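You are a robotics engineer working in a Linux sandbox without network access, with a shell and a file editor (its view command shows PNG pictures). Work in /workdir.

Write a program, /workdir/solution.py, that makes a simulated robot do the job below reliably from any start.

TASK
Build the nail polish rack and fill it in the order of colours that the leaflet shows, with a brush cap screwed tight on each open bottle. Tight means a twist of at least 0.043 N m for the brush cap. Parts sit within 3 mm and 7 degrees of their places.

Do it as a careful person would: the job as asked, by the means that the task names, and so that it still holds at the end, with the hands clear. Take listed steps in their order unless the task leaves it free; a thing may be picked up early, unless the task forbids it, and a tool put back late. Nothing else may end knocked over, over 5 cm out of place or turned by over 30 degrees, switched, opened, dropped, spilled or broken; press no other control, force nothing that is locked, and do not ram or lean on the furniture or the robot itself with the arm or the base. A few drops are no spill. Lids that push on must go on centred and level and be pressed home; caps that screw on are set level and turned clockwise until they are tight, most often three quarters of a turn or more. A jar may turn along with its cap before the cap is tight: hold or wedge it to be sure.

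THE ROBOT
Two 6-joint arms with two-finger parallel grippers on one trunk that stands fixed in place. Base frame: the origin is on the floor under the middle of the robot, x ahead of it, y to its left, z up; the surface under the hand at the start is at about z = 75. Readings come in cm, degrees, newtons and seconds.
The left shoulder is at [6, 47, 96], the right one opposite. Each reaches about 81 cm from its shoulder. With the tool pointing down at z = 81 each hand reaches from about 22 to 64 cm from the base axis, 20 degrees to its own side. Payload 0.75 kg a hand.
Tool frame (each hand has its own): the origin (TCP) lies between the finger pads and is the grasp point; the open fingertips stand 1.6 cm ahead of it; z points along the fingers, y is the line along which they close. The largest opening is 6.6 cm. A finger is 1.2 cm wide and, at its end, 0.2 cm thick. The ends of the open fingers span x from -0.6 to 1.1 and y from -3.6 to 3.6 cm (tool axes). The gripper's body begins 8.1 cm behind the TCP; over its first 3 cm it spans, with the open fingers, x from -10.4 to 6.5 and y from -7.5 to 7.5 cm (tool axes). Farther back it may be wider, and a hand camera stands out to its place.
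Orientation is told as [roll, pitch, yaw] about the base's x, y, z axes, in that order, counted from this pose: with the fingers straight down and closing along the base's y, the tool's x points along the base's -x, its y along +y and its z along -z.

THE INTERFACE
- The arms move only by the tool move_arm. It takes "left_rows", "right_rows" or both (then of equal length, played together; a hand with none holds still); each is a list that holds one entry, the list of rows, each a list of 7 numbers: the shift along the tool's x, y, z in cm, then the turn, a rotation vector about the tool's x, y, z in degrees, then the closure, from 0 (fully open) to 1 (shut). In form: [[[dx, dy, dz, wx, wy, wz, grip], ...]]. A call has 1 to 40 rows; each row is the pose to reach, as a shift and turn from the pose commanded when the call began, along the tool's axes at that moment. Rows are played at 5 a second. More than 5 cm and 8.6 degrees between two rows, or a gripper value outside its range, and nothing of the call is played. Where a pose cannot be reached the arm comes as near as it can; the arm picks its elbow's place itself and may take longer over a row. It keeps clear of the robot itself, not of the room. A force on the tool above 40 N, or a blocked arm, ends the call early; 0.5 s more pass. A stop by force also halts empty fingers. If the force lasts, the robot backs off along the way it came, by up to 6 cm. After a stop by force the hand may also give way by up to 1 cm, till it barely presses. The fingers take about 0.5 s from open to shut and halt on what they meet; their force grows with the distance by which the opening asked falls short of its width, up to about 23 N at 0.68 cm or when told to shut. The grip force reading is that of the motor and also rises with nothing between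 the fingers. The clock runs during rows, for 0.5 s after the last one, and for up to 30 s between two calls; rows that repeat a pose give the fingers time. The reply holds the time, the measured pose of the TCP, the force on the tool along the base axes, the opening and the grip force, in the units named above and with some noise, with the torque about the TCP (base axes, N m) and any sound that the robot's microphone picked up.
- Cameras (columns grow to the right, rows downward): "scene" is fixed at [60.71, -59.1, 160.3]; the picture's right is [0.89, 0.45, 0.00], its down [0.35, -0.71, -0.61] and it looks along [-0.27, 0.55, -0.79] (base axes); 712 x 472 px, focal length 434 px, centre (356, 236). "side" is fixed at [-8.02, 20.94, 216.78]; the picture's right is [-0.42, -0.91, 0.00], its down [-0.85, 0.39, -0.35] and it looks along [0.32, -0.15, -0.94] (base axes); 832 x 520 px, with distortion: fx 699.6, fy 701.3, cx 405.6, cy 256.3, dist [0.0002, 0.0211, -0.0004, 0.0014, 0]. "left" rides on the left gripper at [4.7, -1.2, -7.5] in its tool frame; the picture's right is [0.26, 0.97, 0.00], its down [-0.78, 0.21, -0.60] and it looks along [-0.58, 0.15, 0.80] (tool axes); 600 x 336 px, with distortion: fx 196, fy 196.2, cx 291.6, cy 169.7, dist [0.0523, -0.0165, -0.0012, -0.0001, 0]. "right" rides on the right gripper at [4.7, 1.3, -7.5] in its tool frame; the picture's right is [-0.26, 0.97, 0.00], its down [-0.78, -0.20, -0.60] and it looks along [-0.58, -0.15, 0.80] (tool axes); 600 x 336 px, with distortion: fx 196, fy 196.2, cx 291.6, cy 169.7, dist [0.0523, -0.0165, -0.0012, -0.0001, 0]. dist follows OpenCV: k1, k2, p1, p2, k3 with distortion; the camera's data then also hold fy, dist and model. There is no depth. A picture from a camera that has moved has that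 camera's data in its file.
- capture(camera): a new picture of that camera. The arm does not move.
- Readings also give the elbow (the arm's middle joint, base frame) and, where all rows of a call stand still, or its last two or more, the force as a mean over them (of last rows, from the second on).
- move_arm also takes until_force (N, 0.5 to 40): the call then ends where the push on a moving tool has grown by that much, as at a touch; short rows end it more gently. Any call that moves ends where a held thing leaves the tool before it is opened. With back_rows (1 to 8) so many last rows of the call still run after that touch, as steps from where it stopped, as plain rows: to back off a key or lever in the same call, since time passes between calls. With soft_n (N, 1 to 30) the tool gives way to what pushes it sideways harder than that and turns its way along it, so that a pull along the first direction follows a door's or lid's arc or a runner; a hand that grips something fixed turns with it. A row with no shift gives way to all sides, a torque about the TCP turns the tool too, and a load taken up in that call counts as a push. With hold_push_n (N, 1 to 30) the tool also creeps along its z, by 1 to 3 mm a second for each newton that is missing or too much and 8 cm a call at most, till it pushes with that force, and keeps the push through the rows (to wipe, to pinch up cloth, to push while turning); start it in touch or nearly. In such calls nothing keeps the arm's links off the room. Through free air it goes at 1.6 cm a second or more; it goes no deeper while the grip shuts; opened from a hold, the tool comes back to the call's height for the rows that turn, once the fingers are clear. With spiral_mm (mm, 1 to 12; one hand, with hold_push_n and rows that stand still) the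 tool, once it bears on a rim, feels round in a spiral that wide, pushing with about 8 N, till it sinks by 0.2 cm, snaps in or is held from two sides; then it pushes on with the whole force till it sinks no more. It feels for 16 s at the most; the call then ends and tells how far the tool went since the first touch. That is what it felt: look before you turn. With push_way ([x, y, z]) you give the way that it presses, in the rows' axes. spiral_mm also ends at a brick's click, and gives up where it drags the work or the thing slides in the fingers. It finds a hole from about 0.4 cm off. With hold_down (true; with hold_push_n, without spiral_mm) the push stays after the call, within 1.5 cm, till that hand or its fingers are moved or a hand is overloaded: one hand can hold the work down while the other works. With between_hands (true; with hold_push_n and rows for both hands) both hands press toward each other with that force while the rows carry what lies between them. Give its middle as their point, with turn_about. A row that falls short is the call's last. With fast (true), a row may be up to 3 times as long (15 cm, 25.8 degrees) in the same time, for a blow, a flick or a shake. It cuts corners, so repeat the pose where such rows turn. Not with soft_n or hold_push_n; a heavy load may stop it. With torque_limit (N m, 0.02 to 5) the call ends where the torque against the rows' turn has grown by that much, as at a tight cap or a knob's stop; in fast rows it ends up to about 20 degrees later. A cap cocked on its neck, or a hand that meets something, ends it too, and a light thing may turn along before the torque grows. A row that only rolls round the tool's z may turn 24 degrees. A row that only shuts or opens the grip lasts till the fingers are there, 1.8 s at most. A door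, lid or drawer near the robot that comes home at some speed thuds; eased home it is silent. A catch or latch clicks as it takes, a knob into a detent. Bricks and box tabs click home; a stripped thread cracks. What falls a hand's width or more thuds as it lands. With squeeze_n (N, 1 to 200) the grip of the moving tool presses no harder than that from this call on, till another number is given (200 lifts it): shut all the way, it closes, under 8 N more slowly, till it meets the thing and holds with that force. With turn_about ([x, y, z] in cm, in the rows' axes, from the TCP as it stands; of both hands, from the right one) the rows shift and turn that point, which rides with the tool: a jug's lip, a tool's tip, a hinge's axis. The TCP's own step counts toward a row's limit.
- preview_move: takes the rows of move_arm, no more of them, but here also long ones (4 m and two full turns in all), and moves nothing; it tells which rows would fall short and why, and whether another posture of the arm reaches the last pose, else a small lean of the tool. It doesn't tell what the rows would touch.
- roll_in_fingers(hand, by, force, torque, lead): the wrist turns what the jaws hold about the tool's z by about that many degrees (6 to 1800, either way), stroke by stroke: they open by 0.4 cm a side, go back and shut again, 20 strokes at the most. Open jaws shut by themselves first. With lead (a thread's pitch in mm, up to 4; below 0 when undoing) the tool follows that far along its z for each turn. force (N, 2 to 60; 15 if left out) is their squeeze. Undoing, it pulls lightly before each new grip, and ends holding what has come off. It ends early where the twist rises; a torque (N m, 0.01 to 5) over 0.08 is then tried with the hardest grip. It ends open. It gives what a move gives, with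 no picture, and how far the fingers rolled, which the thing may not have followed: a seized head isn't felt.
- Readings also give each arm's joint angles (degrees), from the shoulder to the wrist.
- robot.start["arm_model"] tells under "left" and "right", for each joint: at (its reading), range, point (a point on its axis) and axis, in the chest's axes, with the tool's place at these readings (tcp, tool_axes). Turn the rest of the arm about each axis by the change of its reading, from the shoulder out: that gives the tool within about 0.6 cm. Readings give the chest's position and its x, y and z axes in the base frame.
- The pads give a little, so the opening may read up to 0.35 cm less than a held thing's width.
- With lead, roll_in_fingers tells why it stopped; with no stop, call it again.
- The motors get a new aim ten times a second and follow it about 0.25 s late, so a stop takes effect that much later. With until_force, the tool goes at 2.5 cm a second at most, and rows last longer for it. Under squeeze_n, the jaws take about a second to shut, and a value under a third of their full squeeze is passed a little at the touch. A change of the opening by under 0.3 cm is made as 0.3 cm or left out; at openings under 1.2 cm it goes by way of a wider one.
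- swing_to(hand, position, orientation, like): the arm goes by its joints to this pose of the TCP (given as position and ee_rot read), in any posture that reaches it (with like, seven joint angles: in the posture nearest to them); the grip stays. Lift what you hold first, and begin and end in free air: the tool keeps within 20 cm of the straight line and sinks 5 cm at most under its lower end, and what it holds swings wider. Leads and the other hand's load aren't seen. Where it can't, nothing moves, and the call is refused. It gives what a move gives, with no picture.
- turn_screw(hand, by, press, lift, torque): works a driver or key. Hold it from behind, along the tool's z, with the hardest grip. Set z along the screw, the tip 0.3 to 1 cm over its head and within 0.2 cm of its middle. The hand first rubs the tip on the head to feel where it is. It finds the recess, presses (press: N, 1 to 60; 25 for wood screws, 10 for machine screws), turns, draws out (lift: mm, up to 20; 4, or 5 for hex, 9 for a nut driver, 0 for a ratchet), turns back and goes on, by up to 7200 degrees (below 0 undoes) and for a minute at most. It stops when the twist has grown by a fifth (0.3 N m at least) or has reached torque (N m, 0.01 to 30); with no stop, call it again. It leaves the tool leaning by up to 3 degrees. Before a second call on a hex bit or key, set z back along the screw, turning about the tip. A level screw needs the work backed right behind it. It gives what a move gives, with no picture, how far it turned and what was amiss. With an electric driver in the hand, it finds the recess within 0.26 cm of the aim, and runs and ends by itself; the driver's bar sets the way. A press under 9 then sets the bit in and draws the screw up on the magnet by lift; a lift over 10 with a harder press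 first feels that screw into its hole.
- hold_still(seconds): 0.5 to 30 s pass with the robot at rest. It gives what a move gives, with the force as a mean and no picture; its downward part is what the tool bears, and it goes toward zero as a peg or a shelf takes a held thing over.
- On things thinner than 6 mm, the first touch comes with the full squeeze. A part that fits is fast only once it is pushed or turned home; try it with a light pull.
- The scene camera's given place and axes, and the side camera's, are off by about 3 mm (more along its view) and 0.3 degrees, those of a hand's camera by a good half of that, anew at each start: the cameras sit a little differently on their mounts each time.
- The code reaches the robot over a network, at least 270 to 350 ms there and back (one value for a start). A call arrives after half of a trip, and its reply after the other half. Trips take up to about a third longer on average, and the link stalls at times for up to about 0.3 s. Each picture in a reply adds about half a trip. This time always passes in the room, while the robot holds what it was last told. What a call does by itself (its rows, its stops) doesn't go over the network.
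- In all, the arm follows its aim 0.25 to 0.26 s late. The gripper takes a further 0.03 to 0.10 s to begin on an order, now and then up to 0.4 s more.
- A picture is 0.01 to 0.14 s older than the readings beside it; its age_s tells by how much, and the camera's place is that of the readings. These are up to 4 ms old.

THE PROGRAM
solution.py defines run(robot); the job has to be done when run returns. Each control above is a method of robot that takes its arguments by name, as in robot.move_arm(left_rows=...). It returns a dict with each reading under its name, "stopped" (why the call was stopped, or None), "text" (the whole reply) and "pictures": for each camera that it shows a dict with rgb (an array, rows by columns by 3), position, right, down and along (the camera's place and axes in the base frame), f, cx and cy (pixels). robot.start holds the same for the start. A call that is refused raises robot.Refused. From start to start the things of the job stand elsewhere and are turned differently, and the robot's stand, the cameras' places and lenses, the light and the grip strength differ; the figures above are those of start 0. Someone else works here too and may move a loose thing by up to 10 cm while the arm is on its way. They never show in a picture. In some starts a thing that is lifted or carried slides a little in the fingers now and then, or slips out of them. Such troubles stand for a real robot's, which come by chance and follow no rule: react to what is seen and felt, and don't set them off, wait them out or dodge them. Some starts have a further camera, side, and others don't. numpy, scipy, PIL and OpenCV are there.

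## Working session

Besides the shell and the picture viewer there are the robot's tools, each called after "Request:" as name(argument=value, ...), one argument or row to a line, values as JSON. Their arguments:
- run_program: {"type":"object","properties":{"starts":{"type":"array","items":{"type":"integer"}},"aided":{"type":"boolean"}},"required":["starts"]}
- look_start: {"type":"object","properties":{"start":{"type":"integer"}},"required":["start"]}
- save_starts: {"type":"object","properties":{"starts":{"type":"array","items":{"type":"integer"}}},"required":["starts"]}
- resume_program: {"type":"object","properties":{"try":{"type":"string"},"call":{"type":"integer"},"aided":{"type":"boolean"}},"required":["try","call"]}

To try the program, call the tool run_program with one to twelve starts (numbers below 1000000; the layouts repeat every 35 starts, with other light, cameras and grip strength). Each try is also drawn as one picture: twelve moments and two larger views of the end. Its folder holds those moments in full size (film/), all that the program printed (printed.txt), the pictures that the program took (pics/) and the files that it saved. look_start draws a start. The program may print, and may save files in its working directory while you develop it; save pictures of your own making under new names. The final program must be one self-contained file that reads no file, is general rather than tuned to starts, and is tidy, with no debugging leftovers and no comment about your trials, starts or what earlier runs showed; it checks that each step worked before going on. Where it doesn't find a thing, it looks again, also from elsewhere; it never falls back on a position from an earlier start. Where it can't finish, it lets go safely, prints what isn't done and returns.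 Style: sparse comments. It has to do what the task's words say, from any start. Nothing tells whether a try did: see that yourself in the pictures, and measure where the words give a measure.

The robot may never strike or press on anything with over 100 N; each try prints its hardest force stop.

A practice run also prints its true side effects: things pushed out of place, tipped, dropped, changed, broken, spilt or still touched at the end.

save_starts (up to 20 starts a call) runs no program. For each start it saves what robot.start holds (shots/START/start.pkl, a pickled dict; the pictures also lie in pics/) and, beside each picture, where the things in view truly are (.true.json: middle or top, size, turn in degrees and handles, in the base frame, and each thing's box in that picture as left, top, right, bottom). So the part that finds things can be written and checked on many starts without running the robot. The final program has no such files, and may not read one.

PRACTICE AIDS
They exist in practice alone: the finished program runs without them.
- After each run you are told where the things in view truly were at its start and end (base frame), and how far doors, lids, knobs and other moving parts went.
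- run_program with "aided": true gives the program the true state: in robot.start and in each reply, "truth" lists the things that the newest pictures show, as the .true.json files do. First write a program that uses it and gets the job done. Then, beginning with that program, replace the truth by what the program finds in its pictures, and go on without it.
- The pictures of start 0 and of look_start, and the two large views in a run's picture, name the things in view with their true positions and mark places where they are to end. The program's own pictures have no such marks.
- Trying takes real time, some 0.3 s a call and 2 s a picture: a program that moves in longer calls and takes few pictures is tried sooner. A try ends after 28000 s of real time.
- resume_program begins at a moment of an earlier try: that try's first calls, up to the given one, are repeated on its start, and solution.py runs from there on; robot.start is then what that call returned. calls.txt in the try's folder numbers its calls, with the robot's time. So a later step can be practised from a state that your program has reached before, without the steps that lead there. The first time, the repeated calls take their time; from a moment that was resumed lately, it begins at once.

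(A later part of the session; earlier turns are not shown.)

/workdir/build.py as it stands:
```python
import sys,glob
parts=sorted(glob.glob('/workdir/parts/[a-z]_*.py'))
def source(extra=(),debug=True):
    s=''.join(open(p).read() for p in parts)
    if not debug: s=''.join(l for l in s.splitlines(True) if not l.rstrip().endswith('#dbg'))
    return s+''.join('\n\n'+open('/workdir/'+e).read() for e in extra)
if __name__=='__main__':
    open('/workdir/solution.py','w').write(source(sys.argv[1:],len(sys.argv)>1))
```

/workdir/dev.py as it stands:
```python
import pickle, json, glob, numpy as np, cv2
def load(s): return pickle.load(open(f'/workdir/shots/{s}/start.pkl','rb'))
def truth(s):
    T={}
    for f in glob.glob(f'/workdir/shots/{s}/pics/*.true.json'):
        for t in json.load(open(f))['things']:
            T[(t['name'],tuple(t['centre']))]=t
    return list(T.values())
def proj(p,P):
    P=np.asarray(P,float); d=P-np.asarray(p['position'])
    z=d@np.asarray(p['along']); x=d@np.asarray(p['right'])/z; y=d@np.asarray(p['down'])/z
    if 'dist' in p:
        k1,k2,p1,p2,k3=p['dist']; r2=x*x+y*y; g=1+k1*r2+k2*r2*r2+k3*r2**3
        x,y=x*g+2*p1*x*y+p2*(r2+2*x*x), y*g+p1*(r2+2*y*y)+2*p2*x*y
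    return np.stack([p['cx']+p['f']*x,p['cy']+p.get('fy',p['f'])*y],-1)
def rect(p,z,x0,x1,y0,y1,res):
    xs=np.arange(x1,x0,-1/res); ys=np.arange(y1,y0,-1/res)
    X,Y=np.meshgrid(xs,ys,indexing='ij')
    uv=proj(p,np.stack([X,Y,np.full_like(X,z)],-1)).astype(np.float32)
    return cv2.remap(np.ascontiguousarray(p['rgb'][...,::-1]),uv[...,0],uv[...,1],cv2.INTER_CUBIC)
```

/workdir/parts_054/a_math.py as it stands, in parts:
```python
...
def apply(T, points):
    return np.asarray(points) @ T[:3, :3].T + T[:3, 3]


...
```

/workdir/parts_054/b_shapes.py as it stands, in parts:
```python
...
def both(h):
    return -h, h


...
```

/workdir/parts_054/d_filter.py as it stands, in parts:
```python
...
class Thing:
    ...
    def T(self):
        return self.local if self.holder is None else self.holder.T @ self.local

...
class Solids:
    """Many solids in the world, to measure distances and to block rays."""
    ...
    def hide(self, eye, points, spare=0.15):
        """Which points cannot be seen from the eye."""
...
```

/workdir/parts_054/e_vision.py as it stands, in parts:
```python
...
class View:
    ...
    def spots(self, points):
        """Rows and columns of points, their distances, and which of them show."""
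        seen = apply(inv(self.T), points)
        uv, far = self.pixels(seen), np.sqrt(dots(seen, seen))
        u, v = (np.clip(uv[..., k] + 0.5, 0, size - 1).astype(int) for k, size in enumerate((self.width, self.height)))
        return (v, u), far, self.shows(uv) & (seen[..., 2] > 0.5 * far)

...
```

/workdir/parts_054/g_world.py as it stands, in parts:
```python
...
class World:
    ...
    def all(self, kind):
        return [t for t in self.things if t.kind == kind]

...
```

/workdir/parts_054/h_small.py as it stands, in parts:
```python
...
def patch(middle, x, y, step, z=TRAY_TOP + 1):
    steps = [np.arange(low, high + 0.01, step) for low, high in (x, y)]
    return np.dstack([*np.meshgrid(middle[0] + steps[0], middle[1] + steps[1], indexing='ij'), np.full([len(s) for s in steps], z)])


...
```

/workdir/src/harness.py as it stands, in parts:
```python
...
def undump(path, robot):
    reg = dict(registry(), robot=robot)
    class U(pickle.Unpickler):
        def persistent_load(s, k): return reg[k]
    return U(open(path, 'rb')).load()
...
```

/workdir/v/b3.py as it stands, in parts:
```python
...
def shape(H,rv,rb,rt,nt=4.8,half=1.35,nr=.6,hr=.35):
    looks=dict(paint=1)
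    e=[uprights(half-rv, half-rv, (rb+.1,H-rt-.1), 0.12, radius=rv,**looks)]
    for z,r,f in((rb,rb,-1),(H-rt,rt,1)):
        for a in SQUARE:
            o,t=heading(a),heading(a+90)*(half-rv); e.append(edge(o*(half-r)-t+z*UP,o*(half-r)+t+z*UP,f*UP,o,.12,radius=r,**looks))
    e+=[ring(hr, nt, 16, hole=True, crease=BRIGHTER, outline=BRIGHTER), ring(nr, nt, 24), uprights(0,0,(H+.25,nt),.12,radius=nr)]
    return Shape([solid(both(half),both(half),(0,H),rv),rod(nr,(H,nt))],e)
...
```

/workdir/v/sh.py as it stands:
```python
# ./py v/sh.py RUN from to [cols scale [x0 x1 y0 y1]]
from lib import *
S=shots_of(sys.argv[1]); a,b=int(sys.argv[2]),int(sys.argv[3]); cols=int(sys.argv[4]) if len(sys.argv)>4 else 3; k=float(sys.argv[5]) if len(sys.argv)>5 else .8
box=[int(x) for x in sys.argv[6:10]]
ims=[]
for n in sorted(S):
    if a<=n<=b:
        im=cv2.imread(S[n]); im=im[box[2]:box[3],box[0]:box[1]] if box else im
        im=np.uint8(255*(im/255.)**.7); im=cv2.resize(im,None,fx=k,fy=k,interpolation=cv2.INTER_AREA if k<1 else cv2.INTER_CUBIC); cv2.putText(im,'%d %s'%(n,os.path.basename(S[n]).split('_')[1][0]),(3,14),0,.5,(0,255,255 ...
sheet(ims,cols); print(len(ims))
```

```bash
cd /workdir; ./py v/sh.py 054_start87 39 82 4 0.66; cat lib.py | head -60; cat > /tmp/t1.py <<'EOF'
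from lib import *
for d in sorted(glob.glob('/workdir/runs/05[34]*')):
    J=undump(sorted(glob.glob(d+'/ck_*'))[0],None); W=J.world
    print(d[-12:],[a.white for a in W.arms.values()], np.round(W.known.x[W.arms['right'].part],1))
EOF
./py /tmp/t1.py
```

```text
23
import build,pickle,sys,glob,json,os,time
exec(compile(build.source(),'/workdir/v/lib_src.py','exec')); open('/workdir/v/lib_src.py','w').write(build.source())
from mont import mont
from dev import load,truth
np.set_printoptions(precision=2,suppress=True,linewidth=190)
def log(*a): pass
def snap(*a): pass
class Stub:
    def __init__(s,start): s.start=start
def dot(im,uv,col,k=1,r=.6):
    for u in uv:
        if np.abs(u).max()<3000: cv2.circle(im,(int(((u[0]+.5)*k-.5)*16),int(((u[1]+.5)*k-.5)*16)),int(r*16),col,-1,cv2.LINE_AA,4)
def big(v,k=1,g=.75):
    im=np.clip(255*(v.rgb[...,::-1]/255.)**g,0,255).astype(np.uint8)
    return cv2.resize(im,None,fx=k,fy=k,interpolation=cv2.INTER_CUBIC) if k!=1 else im
def views(path):
    x,P,st,L=pickle.load(open(path,'rb')); out=[]
    for tag,h,p,T,j in L:
        v=View(p); v.given=T; v.tag=tag; v.h=h; out.append(v)
    return st,out
def ortho(v,T,xr,yr,res,g=.7):
    """picture of the plane z=0 of frame T; x right, y up"""
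    X,Y=np.meshgrid(np.arange(xr[0],xr[1],1/res),np.arange(yr[1],yr[0],-1/res)); uv=v.project(apply(T,np.dstack([X,Y,0*X]))).astype(np.float32)
    return cv2.remap(big(v,1,g),uv,None,cv2.INTER_CUBIC)
def grid(im,xr,yr,res,step=1):
    for x in np.arange(np.ceil(xr[0]),xr[1],step):
        cv2.putText(im,'%d'%x,(int((x-xr[0])*res)-4,im.shape[0]-3),0,.35,(0,255,255),1)
        for y in np.arange(np.ceil(yr[0]),yr[1],step): cv2.circle(im,(int(round((x-xr[0])*res)),int(round((yr[1]-y)*res))),1,(0,0,255),-1)
    for y in np.arange(np.ceil(yr[0]),yr[1],step): cv2.putText(im,'%d'%y,(1,int((yr[1]-y)*res)+4),0,.35,(0,255,255),1)
    return im
import io,traceback
_log=log
exec(open('/workdir/src/harness.py').read()); log=_log
def rundir(r): return sorted(glob.glob('/workdir/runs/%s*'%r))[0]
def ck(r,n):
    return undump('%s/ck_%04d.pkl'%(rundir(r),n),None)
def picture(r,name):
    f='%s/pics/%s'%(rundir(r),name); p=json.load(open(f+'.json')); p=p.get('camera',p) if isinstance(p.get('camera'),dict) else p
    p['rgb']=cv2.imread(f+'.png')[...,::-1]; return p
def pic(W,r,name,width=None):
    p=picture(r,name); h=name.split('_')[1]
    if h not in W.arms: return View(p)
    a=W.arms[h]; T=View(p).given@inv(a.eye); keep=a.stance,a.width
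    a.stance=Stance(a,T,inverse(shift(-SHOULDER[h])@T))
    if width is not None: a.width=width
    v=View(p,a); a.stance,a.width=keep
    return v
def pics(W,r,a,b,width=6.6):
    S=shots_of(r); return [pic(W,r,os.path.basename(S[n])[:-4],width) for n in sorted(S) if a<=n<=b]
def crop(v,at,half,k,marks=(),g=.6):
    uv=v.project(np.array([at]))[0]; im=big(v,k,g)
    for pts,col in marks: dot(im,pts,col,k,1)
    x,y=(np.clip(uv,0,(v.width,v.height))*k).astype(int); h=half; im=cv2.copyMakeBorder(im,h,h,h,h,0)
    return im[y:y+2*h,x:x+2*h]
def outline(v,shape,T,blockers=None):
    s=Sight(v,shape.edges,inv(v.T)@T,blockers or Scenery([(T,shape.solids)],[(NOWHERE,shape.solids)]))
    return s.lay(np.zeros(6))[0] if s.count else np.zeros((0,2))
def sheet(ims,cols,path='/workdir/v/a.png'):
    h=max(i.shape[0] for i in ims); w=max(i.shape[1] for i in ims)
    ims=[cv2.copyMakeBorder(i,0,h-i.shape[0],0,w-i.shape[1],0) for i in ims]; ims+=[0*ims[0]]*(-len(ims)%cols)
/053_start62 [array([192., 180., 150.], dtype=float32), array([197., 178., 146.], dtype=float32)] [-0.1 -0.4 -0.1 -0.2 -0.1 -0.  -0.3  0.1 -0.   1.5  0.5  0.3  0.  -0.  -0.1 -0.1  0.   0.   0.   0.  -0.1 -0.   0.1  0.8]
/053_start68 [array([158., 147., 117.], dtype=float32), array([194., 173., 136.], dtype=float32)] [ 0.1  0.1 -0.2 -0.1  0.3 -0.  -0.2 -0.4 -0.1  0.6 -0.2  0.2  0.   0.  -0.  -0.3 -0.2  0.   0.  -0.  -0.2 -0.   0.1  0.2]
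/053_start70 [array([203., 188., 158.], dtype=float32), array([203., 180., 147.], dtype=float32)] [-0.3 -0.3 -0.1 -0.   0.5 -0.  -0.3 -0.6  0.4  0.8 -0.7  0.3  0.   0.  -0.1 -0.4 -0.1  0.   0.1  0.  -0.1  0.  -0.   0.1]
/053_start71 [array([182., 173., 145.], dtype=float32), array([194., 180., 148.], dtype=float32)] [-0.5 -0.1 -0.1 -0.3  0.3  0.1  0.5 -0.7 -0.1 -2.1 -1.1  0.3  0.   0.   0.1 -0.2 -0.3  0.   0.  -0.  -0.1 -0.1 -0.  -0. ]
/053_start72 [array([204., 182., 140.], dtype=float32), array([227., 211., 168.], dtype=float32)] [-0.6 -0.1  0.1 -0.3  0.3  0.   0.3 -0.2 -0.4 -1.5 -1.   0.   0.  -0.   0.1 -0.3 -0.3  0.   0.   0.   0.   0.2  0.  -0.8]
/053_start73 [array([230., 204., 158.], dtype=float32), array([226., 193., 145.], dtype=float32)] [-0.3 -0.1 -0.1  0.2  0.2 -0.1 -1.2  0.  -0.5  4.1  0.5 -0.7  0.   0.  -0.  -0.3 -0.3  0.   0.   0.  -0.   0.  -0.  -0.3]
/053_start74 [array([192., 175., 145.], dtype=float32), array([173., 170., 147.], dtype=float32)] [-0.6  0.2 -0.1 -0.5  0.5  0.1  0.6 -0.7 -0.  -1.9 -1.7 -1.2  0.   0.  -0.  -0.3 -0.   0.   0.  -0.  -0.1  0.2  0.  -3.9]
/053_start75 [array([187., 167., 132.], dtype=float32), array([176., 154., 119.], dtype=float32)] [-0.7 -0.  -0.1 -0.4  0.2  0.   0.4 -0.2 -0.3 -1.4 -2.  -0.1  0.   0.  -0.  -0.1 -0.1  0.   0.  -0.  -0.1  0.1  0.1 -0.6]
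/053_start76 [array([224., 208., 166.], dtype=float32), array([223., 211., 169.], dtype=float32)] [-0.8 -0.1 -0.1 -0.1 -0.   0.   0.2  0.1 -0.4 -1.  -2.3 -0.3  0.   0.  -0.  -0.1 -0.3  0.  -0.  -0.  -0.1  0.1 -0.  -0.8]
/053_start77 [array([184., 175., 146.], dtype=float32), array([199., 176., 141.], dtype=float32)] [-0.4 -0.1 -0.1 -0.4 -0.2  0.1  1.   0.2 -0.  -3.7  0.1  0.8  0.  -0.  -0.  -0.4 -0.2  0.   0.  -0.  -0.1  0.  -0.  -0.1]
/053_start78 [array([202.5, 184. , 150. ], dtype=float32), array([197., 178., 145.], dtype=float32)] [-0.5  0.4  0.4 -0.2 -0.5 -0.1 -0.8 -0.4  0.9  1.5 -1.   1.1  0.   0.   0.1 -0.1 -0.4  0.   0.  -0.1  0.2  0.1 -0.   1.4]
/053_start80 [array([184., 171., 143.], dtype=float32), array([189., 177., 150.], dtype=float32)] [-0.2  0.3  0.1 -0.1  0.3 -0.  -0.1 -0.7  0.2 -0.1 -0.1  0.3  0.   0.  -0.   0.1  0.1  0.   0.  -0.1 -0.1 -0.   0.1  0.2]
054_start114 [array([190., 183., 152.], dtype=float32), array([184., 173., 145.], dtype=float32)] [ 0.   0.3 -0.2 -0.4  0.2  0.1  0.6 -0.3 -0.1 -2.3  0.7  1.1  0.   0.  -0.1 -0.6 -0.7  0.   0.   0.  -0.2  0.  -0.1  1.8]
/054_start83 [array([181., 172., 139.], dtype=float32), array([182., 173., 140.], dtype=float32)] [-1.  -0.4 -0.2 -0.1  0.7 -0.1 -0.7 -0.6 -0.7  1.3 -1.2  0.3  0.  -0.   0.1 -0.  -0.3  0.   0.   0.  -0.1  0.1  0.1  0.3]
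/054_start84 [array([246., 220., 173.], dtype=float32), array([228., 207., 166.], dtype=float32)] [-0.   0.2  0.  -0.5  0.4  0.1  0.8 -0.1 -0.1 -3.5 -0.7  0.7  0.  -0.  -0.1 -0.2 -0.   0.   0.1 -0.  -0.   0.   0.   0.7]
/054_start85 [array([183., 171., 149.], dtype=float32), array([187., 176., 152.], dtype=float32)] [ 0.7  0.2 -0.1 -0.   0.3 -0.  -0.2 -0.4  0.1  0.4  1.5 -0.1  0.   0.  -0.  -0.   0.1  0.   0.   0.  -0.  -0.   0.1 -0. ]
/054_start86 [array([229., 214., 182.], dtype=float32), array([217.5, 209. , 172. ], dtype=float32)] [ 0.3  0.2  0.1 -0.2  0.5  0.   0.1 -0.4  0.2 -0.5  0.8  0.7  0.  -0.  -0.  -0.1 -0.1  0.   0.1  0.  -0.1  0.   0.1  2.7]
/054_start87 [array([195., 179., 145.], dtype=float32), array([255., 255., 253.], dtype=float32)] [ 0.4 -0.6 -0.1  0.3  0.  -0.1 -1.3 -0.3  0.1  4.9  0.5  0.6  0.   0.   0.  -0.3 -0.4  0.   0.1  0.  -0.2  0.1 -0.1  1.7]
/054_start88 [array([200., 183., 146.], dtype=float32), array([241., 212., 166.], dtype=float32)] [-0.1  0.4 -0.1 -0.6  0.4  0.1  0.9 -0.7  0.2 -3.1 -0.7  0.3  0.   0.  -0.  -0.3 -0.2  0.   0.  -0.  -0.1  0.1 -0.1 -0.2]
/054_start90 [array([181., 165., 131.], dtype=float32), array([193., 180., 150.], dtype=float32)] [-0.1 -0.2  0.  -0.1 -0.2 -0.  -0.4  0.4  0.6  1.4 -0.1  0.7  0.  -0.  -0.1 -0.1  0.1  0.   0.1  0.  -0.1  0.   0.1  1.7]
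/054_start91 [array([182., 169., 135.], dtype=float32), array([190., 174., 140.], dtype=float32)] [-0.7 -0.   0.1  0.1  0.1  0.1  0.7  0.5 -0.2 -2.4 -1.  -0.5  0.  -0.  -0.1  0.2  0.1  0.   0.   0.   0.  -0.1 -0.1 -1.3]
/054_start92 [array([191., 177., 151.], dtype=float32), array([199., 185., 154.], dtype=float32)] [ 0.1 -0.3  0.1 -0.   0.3 -0.1 -0.6 -0.8 -0.   2.1  0.6  0.5  0.   0.   0.1 -0.1 -0.2  0.   0.  -0.  -0.  -0.1 -0.   0.9]
/054_start94 [array([185., 169., 139.], dtype=float32), array([194., 181., 151.], dtype=float32)] [-0.2 -0.1 -0.2 -0.   0.5 -0.  -0.3 -0.5 -0.8  0.9  0.2  0.3  0.   0.   0.1 -0.3 -0.5  0.   0.  -0.  -0.1  0.   0.1  1.2]
/054_start96 [array([163., 150., 119.], dtype=float32), array([196., 180., 145.], dtype=float32)] [-1.2 -0.3 -0.   0.2  0.  -0.1 -0.8  0.3 -0.5  2.7 -2.2 -0.4  0.  -0.   0.1 -0.2  0.2  0.   0.   0.  -0.1 -0.1  0.  -0.6]
```

View /workdir/v/a.png

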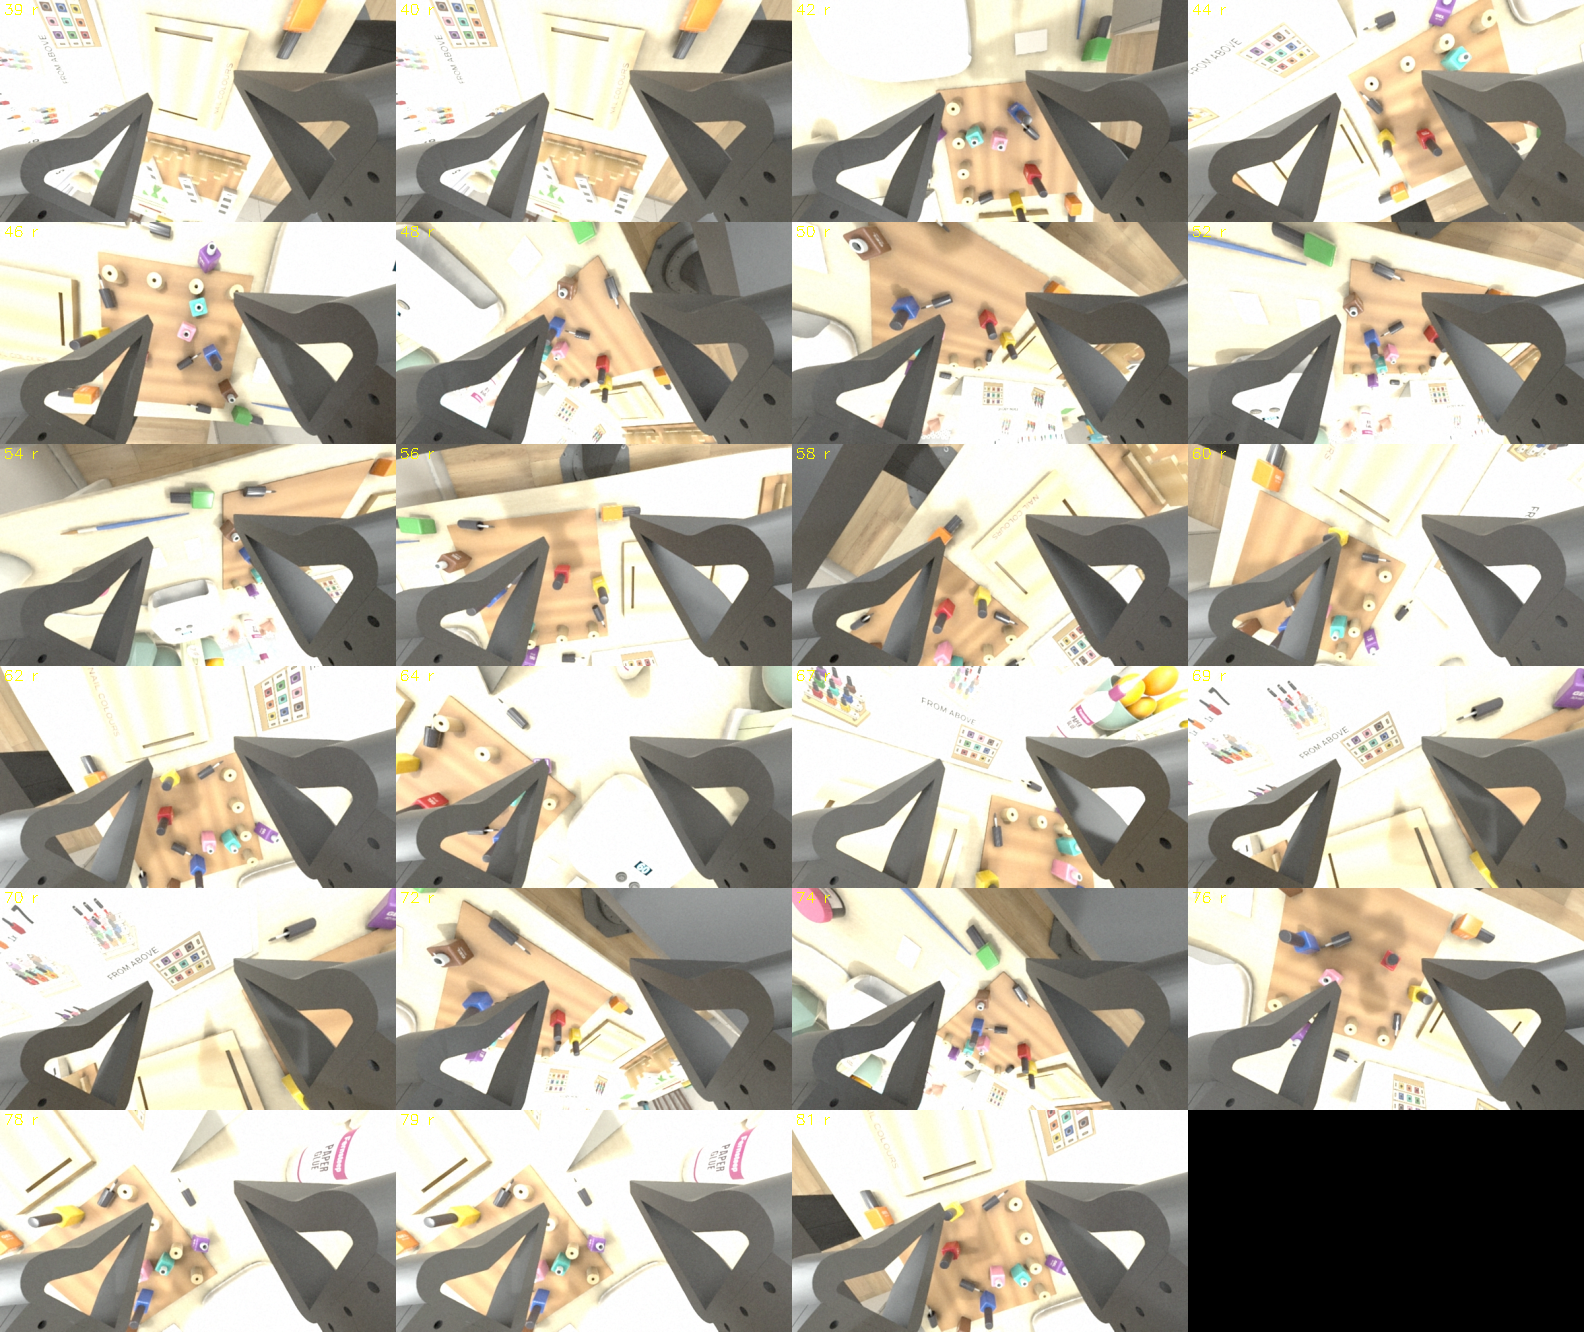

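```bash
cd /workdir; cat > /tmp/t2.py <<'EOF'
import glob, cv2, numpy as np, re
seen={}
for d in sorted(glob.glob('/workdir/runs/*_start*'))+sorted(glob.glob('/workdir/shots/*')):
    s=int(re.search(r'(\d+)$',d).group(1))
    if s in seen: continue
    r={}
    for c in ('left','right','scene','side'):
        f=glob.glob(d+'/pics/000_%s.png'%c)
        if f:
            im=cv2.imread(f[0])[...,::-1]; r[c]=(np.percentile(im[...,0],85),(im[...,0]>=250).mean())
    if r: seen[s]=r
print(len(seen))
for c in ('left','right','scene','side'):
    v=sorted((r[c][0],r[c][1],s) for s,r in seen.items() if c in r)
    print(c,len(v),'low',[(int(a),s) for a,b,s in v[:6]],'med',v[len(v)//2][0],'high',[(int(a),round(b,2),s) for a,b,s in sorted(v,key=lambda x:-x[1])[:8]])
EOF
python3 /tmp/t2.py; cat > /tmp/t3.py <<'EOF'
from lib import *
for d in sorted(glob.glob('/workdir/runs/05[1-4]*')):
    J=undump(sorted(glob.glob(d+'/ck_*'))[0],None); W=J.world
    if not getattr(W,'views',None): continue
    out=[]
    for k,(name,views) in enumerate(zip(('left','right'),W.views)):
        tray=W.all('tray')[k]; arm=W.arms[name]
        solids=Solids([(t.T,t.shape.solids[t.kind=='tray':]) for t in W.things])
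        pts=apply(tray.T,patch((0,0),both(14),both(13),1,0).reshape(-1,3)); col=[]
        for v in views:
            at,_,shown=v.spots(pts); col.append(v.rgb[at][shown&~solids.hide(v.T[:3,3],pts)])
        m=np.median(np.vstack(col),0); out+=[arm.white,m/arm.white]
    print(d[-12:],*out)
EOF
./py /tmp/t3.py
```

```text
97
left 97 low [(161, 68), (163, 0), (167, 59), (177, 21), (180, 14), (180, 96)] med 204.0 high [(255, np.float64(0.28), 65), (252, np.float64(0.16), 93), (248, np.float64(0.13), 30), (240, np.float64(0.09), 25), (241, np.float64(0.09), 78), (240, np.float64(0.07), 39), (239, np.float64(0.07), 31), (239, np.float64(0.06), 19)]
right 97 low [(155, 13), (158, 0), (165, 2), (168, 74), (169, 6), (170, 7)] med 205.0 high [(255, np.float64(0.43), 81), (255, np.float64(0.43), 87), (250, np.float64(0.15), 34), (246, np.float64(0.12), 63), (241, np.float64(0.1), 65), (242, np.float64(0.09), 52), (231, np.float64(0.06), 88), (236, np.float64(0.06), 46)]
scene 97 low [(171, 90), (175, 26), (175, 70), (177, 14), (179, 40), (179, 68)] med 204.0 high [(249, np.float64(0.15), 84), (247, np.float64(0.13), 86), (246, np.float64(0.11), 72), (245, np.float64(0.1), 83), (241, np.float64(0.08), 78), (238, np.float64(0.08), 23), (238, np.float64(0.08), 45), (229, np.float64(0.04), 46)]
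side 97 low [(165, 74), (166, 53), (169, 70), (178, 22), (179, 15), (179, 36)] med 204.0 high [(254, np.float64(0.22), 46), (243, np.float64(0.1), 86), (236, np.float64(0.05), 48), (236, np.float64(0.05), 19), (232, np.float64(0.04), 83), (220, np.float64(0.04), 50), (220, np.float64(0.03), 81), (230, np.float64(0.02), 29)]
/051_start48 [182. 170. 138.] [0.7  0.56 0.46] [190. 174. 140.] [0.67 0.53 0.42]
/051_start50 [168. 161. 133.] [0.7  0.56 0.46] [200. 186. 157.] [0.69 0.55 0.45]
/051_start54 [221. 185. 137.] [0.68 0.54 0.44] [217. 194. 151.] [0.68 0.55 0.44]
/051_start63 [213. 191. 154.] [0.72 0.59 0.48] [229. 209. 168.] [0.67 0.54 0.43]
/051_start64 [178. 164. 136.] [0.7  0.57 0.46] [188. 181. 153.] [0.69 0.55 0.45]
052_start116 [199. 184. 155.] [0.66 0.54 0.45] [204. 182. 151.] [0.71 0.57 0.46]
/052_start60 [215. 193. 145.] [0.71 0.57 0.46] [202. 187. 146.] [0.69 0.55 0.44]
/052_start65 [249. 221. 180.] [0.68 0.55 0.45] [233. 209. 165.] [0.7  0.56 0.45]
/052_start66 [195. 176. 143.] [0.7  0.56 0.46] [193. 178. 149.] [0.7  0.56 0.44]
/052_start67 [178. 171. 141.] [0.69 0.55 0.45] [196. 177. 140.] [0.69 0.55 0.45]
/052_start69 [205. 189. 154.] [0.68 0.55 0.45] [199. 180. 144.] [0.69 0.56 0.44]
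/052_start82 [180. 165. 135.] [0.71 0.57 0.46] [205. 181. 147.] [0.67 0.54 0.44]
/052_start93 [228. 204. 159.] [0.72 0.59 0.48] [182. 161. 126.] [0.7  0.56 0.44]
/053_start62 [192. 180. 150.] [0.66 0.53 0.44] [197. 178. 146.] [0.69 0.55 0.45]
/053_start68 [158. 147. 117.] [0.68 0.54 0.44] [194. 173. 136.] [0.73 0.58 0.47]
/053_start70 [203. 188. 158.] [0.71 0.57 0.47] [203. 180. 147.] [0.68 0.54 0.44]
/053_start71 [182. 173. 145.] [0.67 0.54 0.45] [194. 180. 148.] [0.67 0.53 0.43]
/053_start72 [204. 182. 140.] [0.68 0.55 0.45] [227. 211. 168.] [0.69 0.55 0.44]
/053_start73 [230. 204. 158.] [0.69 0.56 0.45] [226. 193. 145.] [0.7  0.55 0.44]
/053_start74 [192. 175. 145.] [0.71 0.57 0.47] [173. 170. 147.] [0.67 0.54 0.44]
/053_start75 [187. 167. 132.] [0.73 0.59 0.48] [176. 154. 119.] [0.65 0.52 0.41]
/053_start76 [224. 208. 166.] [0.72 0.59 0.48] [223. 211. 169.] [0.68 0.55 0.44]
/053_start77 [184. 175. 146.] [0.7  0.57 0.47] [199. 176. 141.] [0.7  0.56 0.45]
/053_start78 [202.5 184.  150. ] [0.75 0.61 0.51] [197. 178. 145.] [0.69 0.55 0.44]
/053_start80 [184. 171. 143.] [0.71 0.57 0.47] [189. 177. 150.] [0.69 0.55 0.45]
054_start114 [190. 183. 152.] [0.71 0.57 0.47] [184. 173. 145.] [0.68 0.54 0.43]
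/054_start83 [181. 172. 139.] [0.67 0.54 0.45] [182. 173. 140.] [0.66 0.53 0.43]
/054_start84 [246. 220. 173.] [0.69 0.55 0.46] [228. 207. 166.] [0.7  0.57 0.45]
/054_start85 [183. 171. 149.] [0.67 0.54 0.45] [187. 176. 152.] [0.67 0.54 0.44]
/054_start86 [229. 214. 182.] [0.71 0.57 0.47] [217.5 209.  172. ] [0.69 0.56 0.45]
/054_start87 [195. 179. 145.] [0.74 0.59 0.48] [255. 255. 253.] [0.92 0.7  0.49]
/054_start88 [200. 183. 146.] [0.68 0.54 0.45] [241. 212. 166.] [0.69 0.56 0.45]
/054_start90 [181. 165. 131.] [0.72 0.58 0.47] [193. 180. 150.] [0.69 0.54 0.44]
/054_start91 [182. 169. 135.] [0.65 0.53 0.43] [190. 174. 140.] [0.67 0.53 0.44]
/054_start92 [191. 177. 151.] [0.72 0.58 0.48] [199. 185. 154.] [0.71 0.57 0.47]
/054_start94 [185. 169. 139.] [0.71 0.57 0.47] [194. 181. 151.] [0.71 0.57 0.46]
/054_start96 [163. 150. 119.] [0.72 0.57 0.46] [196. 180. 145.] [0.7  0.56 0.45]
```

```bash
cd /workdir; grep -n "PALETTE\|verdicts\|\.white\|tone_cell\|likeness\|\.tones\|worth\b" parts/*.py | grep -v "i_plan" | cut -c1-190; cat sub.py
```

```text
parts/d_filter.py:62:    def likeness(self, shares, paint):
parts/d_filter.py:63:        return 0.5 + 0.5 * verdicts(self.colour)[paint[:, None], tone_cell(shares)]
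parts/d_palette.py:19:def tone_cell(shares):
parts/d_palette.py:36:            np.add.at(count, tone_cell(((light * tint * warm) ** 2.2 + mirrored) ** (1 / 2.2)), weight)
parts/d_palette.py:43:PALETTE = palette()
parts/d_palette.py:47:def verdicts(colour):
parts/d_palette.py:49:    worth = np.zeros((3, len(TINTS)), np.float32)
parts/d_palette.py:50:    worth[:, GROUND] = -1
parts/d_palette.py:51:    worth[0, [TONE['white'], TONE['black']]] = 1, 0.3
parts/d_palette.py:52:    worth[2, [TONE['black'], TONE['brown'], TONE['white']]] = 1, 0.4, 0.1
parts/d_palette.py:54:        worth[1, [TONE['white'], TONE['black'], TONE[colour]]] = -0.1, -0.15, 1
parts/d_palette.py:55:        worth[[0, 2], TONE[colour]] = -0.2
parts/d_palette.py:56:    return worth @ PALETTE.T
parts/e_vision.py:64:        return self.kept('tones', lambda: tone_cell(self.image / self.arm.white))
parts/e_vision.py:148:    def measure(self, error, reach, likeness=None):
parts/e_vision.py:161:        if likeness and self.paint.any():
parts/e_vision.py:162:            like = likeness(colours / view.arm.white, self.paint)
parts/e_vision.py:181:    def __init__(self, sights, prior, likeness=None):
parts/e_vision.py:182:        self.sights, self.prior, self.likeness = sights, prior, likeness
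parts/e_vision.py:207:            found = [s.measure(error[6 * i:6 * i + 6], reach, self.likeness) for i, s in enumerate(self.sights)]
parts/e_vision.py:236:def fit(known, frame_of, edges, views, blockers=None, likeness=None, floor=(0.008, 0.08)):
parts/e_vision.py:248:    match = Match(sights, prior, likeness).run()
parts/f_arm.py:63:        self.stance = self.held = self.view = self.other = self.white = None
parts/g_world.py:226:        match = fit(self.known, thing, thing.shape.edges, views, self.blockers, thing.likeness)
parts/g_world.py:236:            other = fit(self.known, thing, thing.shape.edges, views, self.blockers, thing.likeness)
parts/g_world.py:261:            match = fit(self.known, thing, thing.shape.edges, views, self.blockers, thing.likeness)
parts/h_small.py:18:    arm.white = np.median(np.vstack(colours), 0).astype(np.float32)
parts/h_small.py:47:    points, worth = grid.reshape(-1, 3), verdicts(thing.colour)[thing.shape.paints[0]]
parts/h_small.py:50:        value = worth[view.tones[at]]
parts/h_small.py:78:    def __init__(self, world, shape, worth, views):
parts/h_small.py:79:        self.world, self.shape, self.worth, self.views = world, shape, worth, views
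parts/h_small.py:98:            total = total + weight * (self.worth[self.paint, view.tones[spots]] * shown) @ self.weight
parts/h_small.py:125:    views, worth, found, best = best_views(world, thing, views, near), verdicts(thing.colour), [], (0,)
parts/h_small.py:129:        hunt = Hunt(world, shape, worth, views)
parts/h_small.py:168:            shines.append(np.percentile((view.rgb[at] / view.arm.white).min(1)[shown], 55))
parts/h_space.py:11:        total, weight = total + (good * PALETTE[view.tones[at], TONE['table']]).sum(1), weight + good.sum(1)
parts/h_space.py:22:        total, weight = total + shown * PALETTE[view.tones[at], TONE['white']] / far ** 2, weight + shown / far ** 2
parts/h_space.py:44:            total, weight = total + seen / view.arm.white / far[4] ** 4, weight + 1 / far[4] ** 4
def sub(p,*pairs):
    p='/workdir/'+(p if '/' in p else 'parts/'+p); s=open(p).read()
    for a,b in pairs:
        assert s.count(a)==1,(p,a,s.count(a))
        s=s.replace(a,b)
    open(p,'w').write(s)
```

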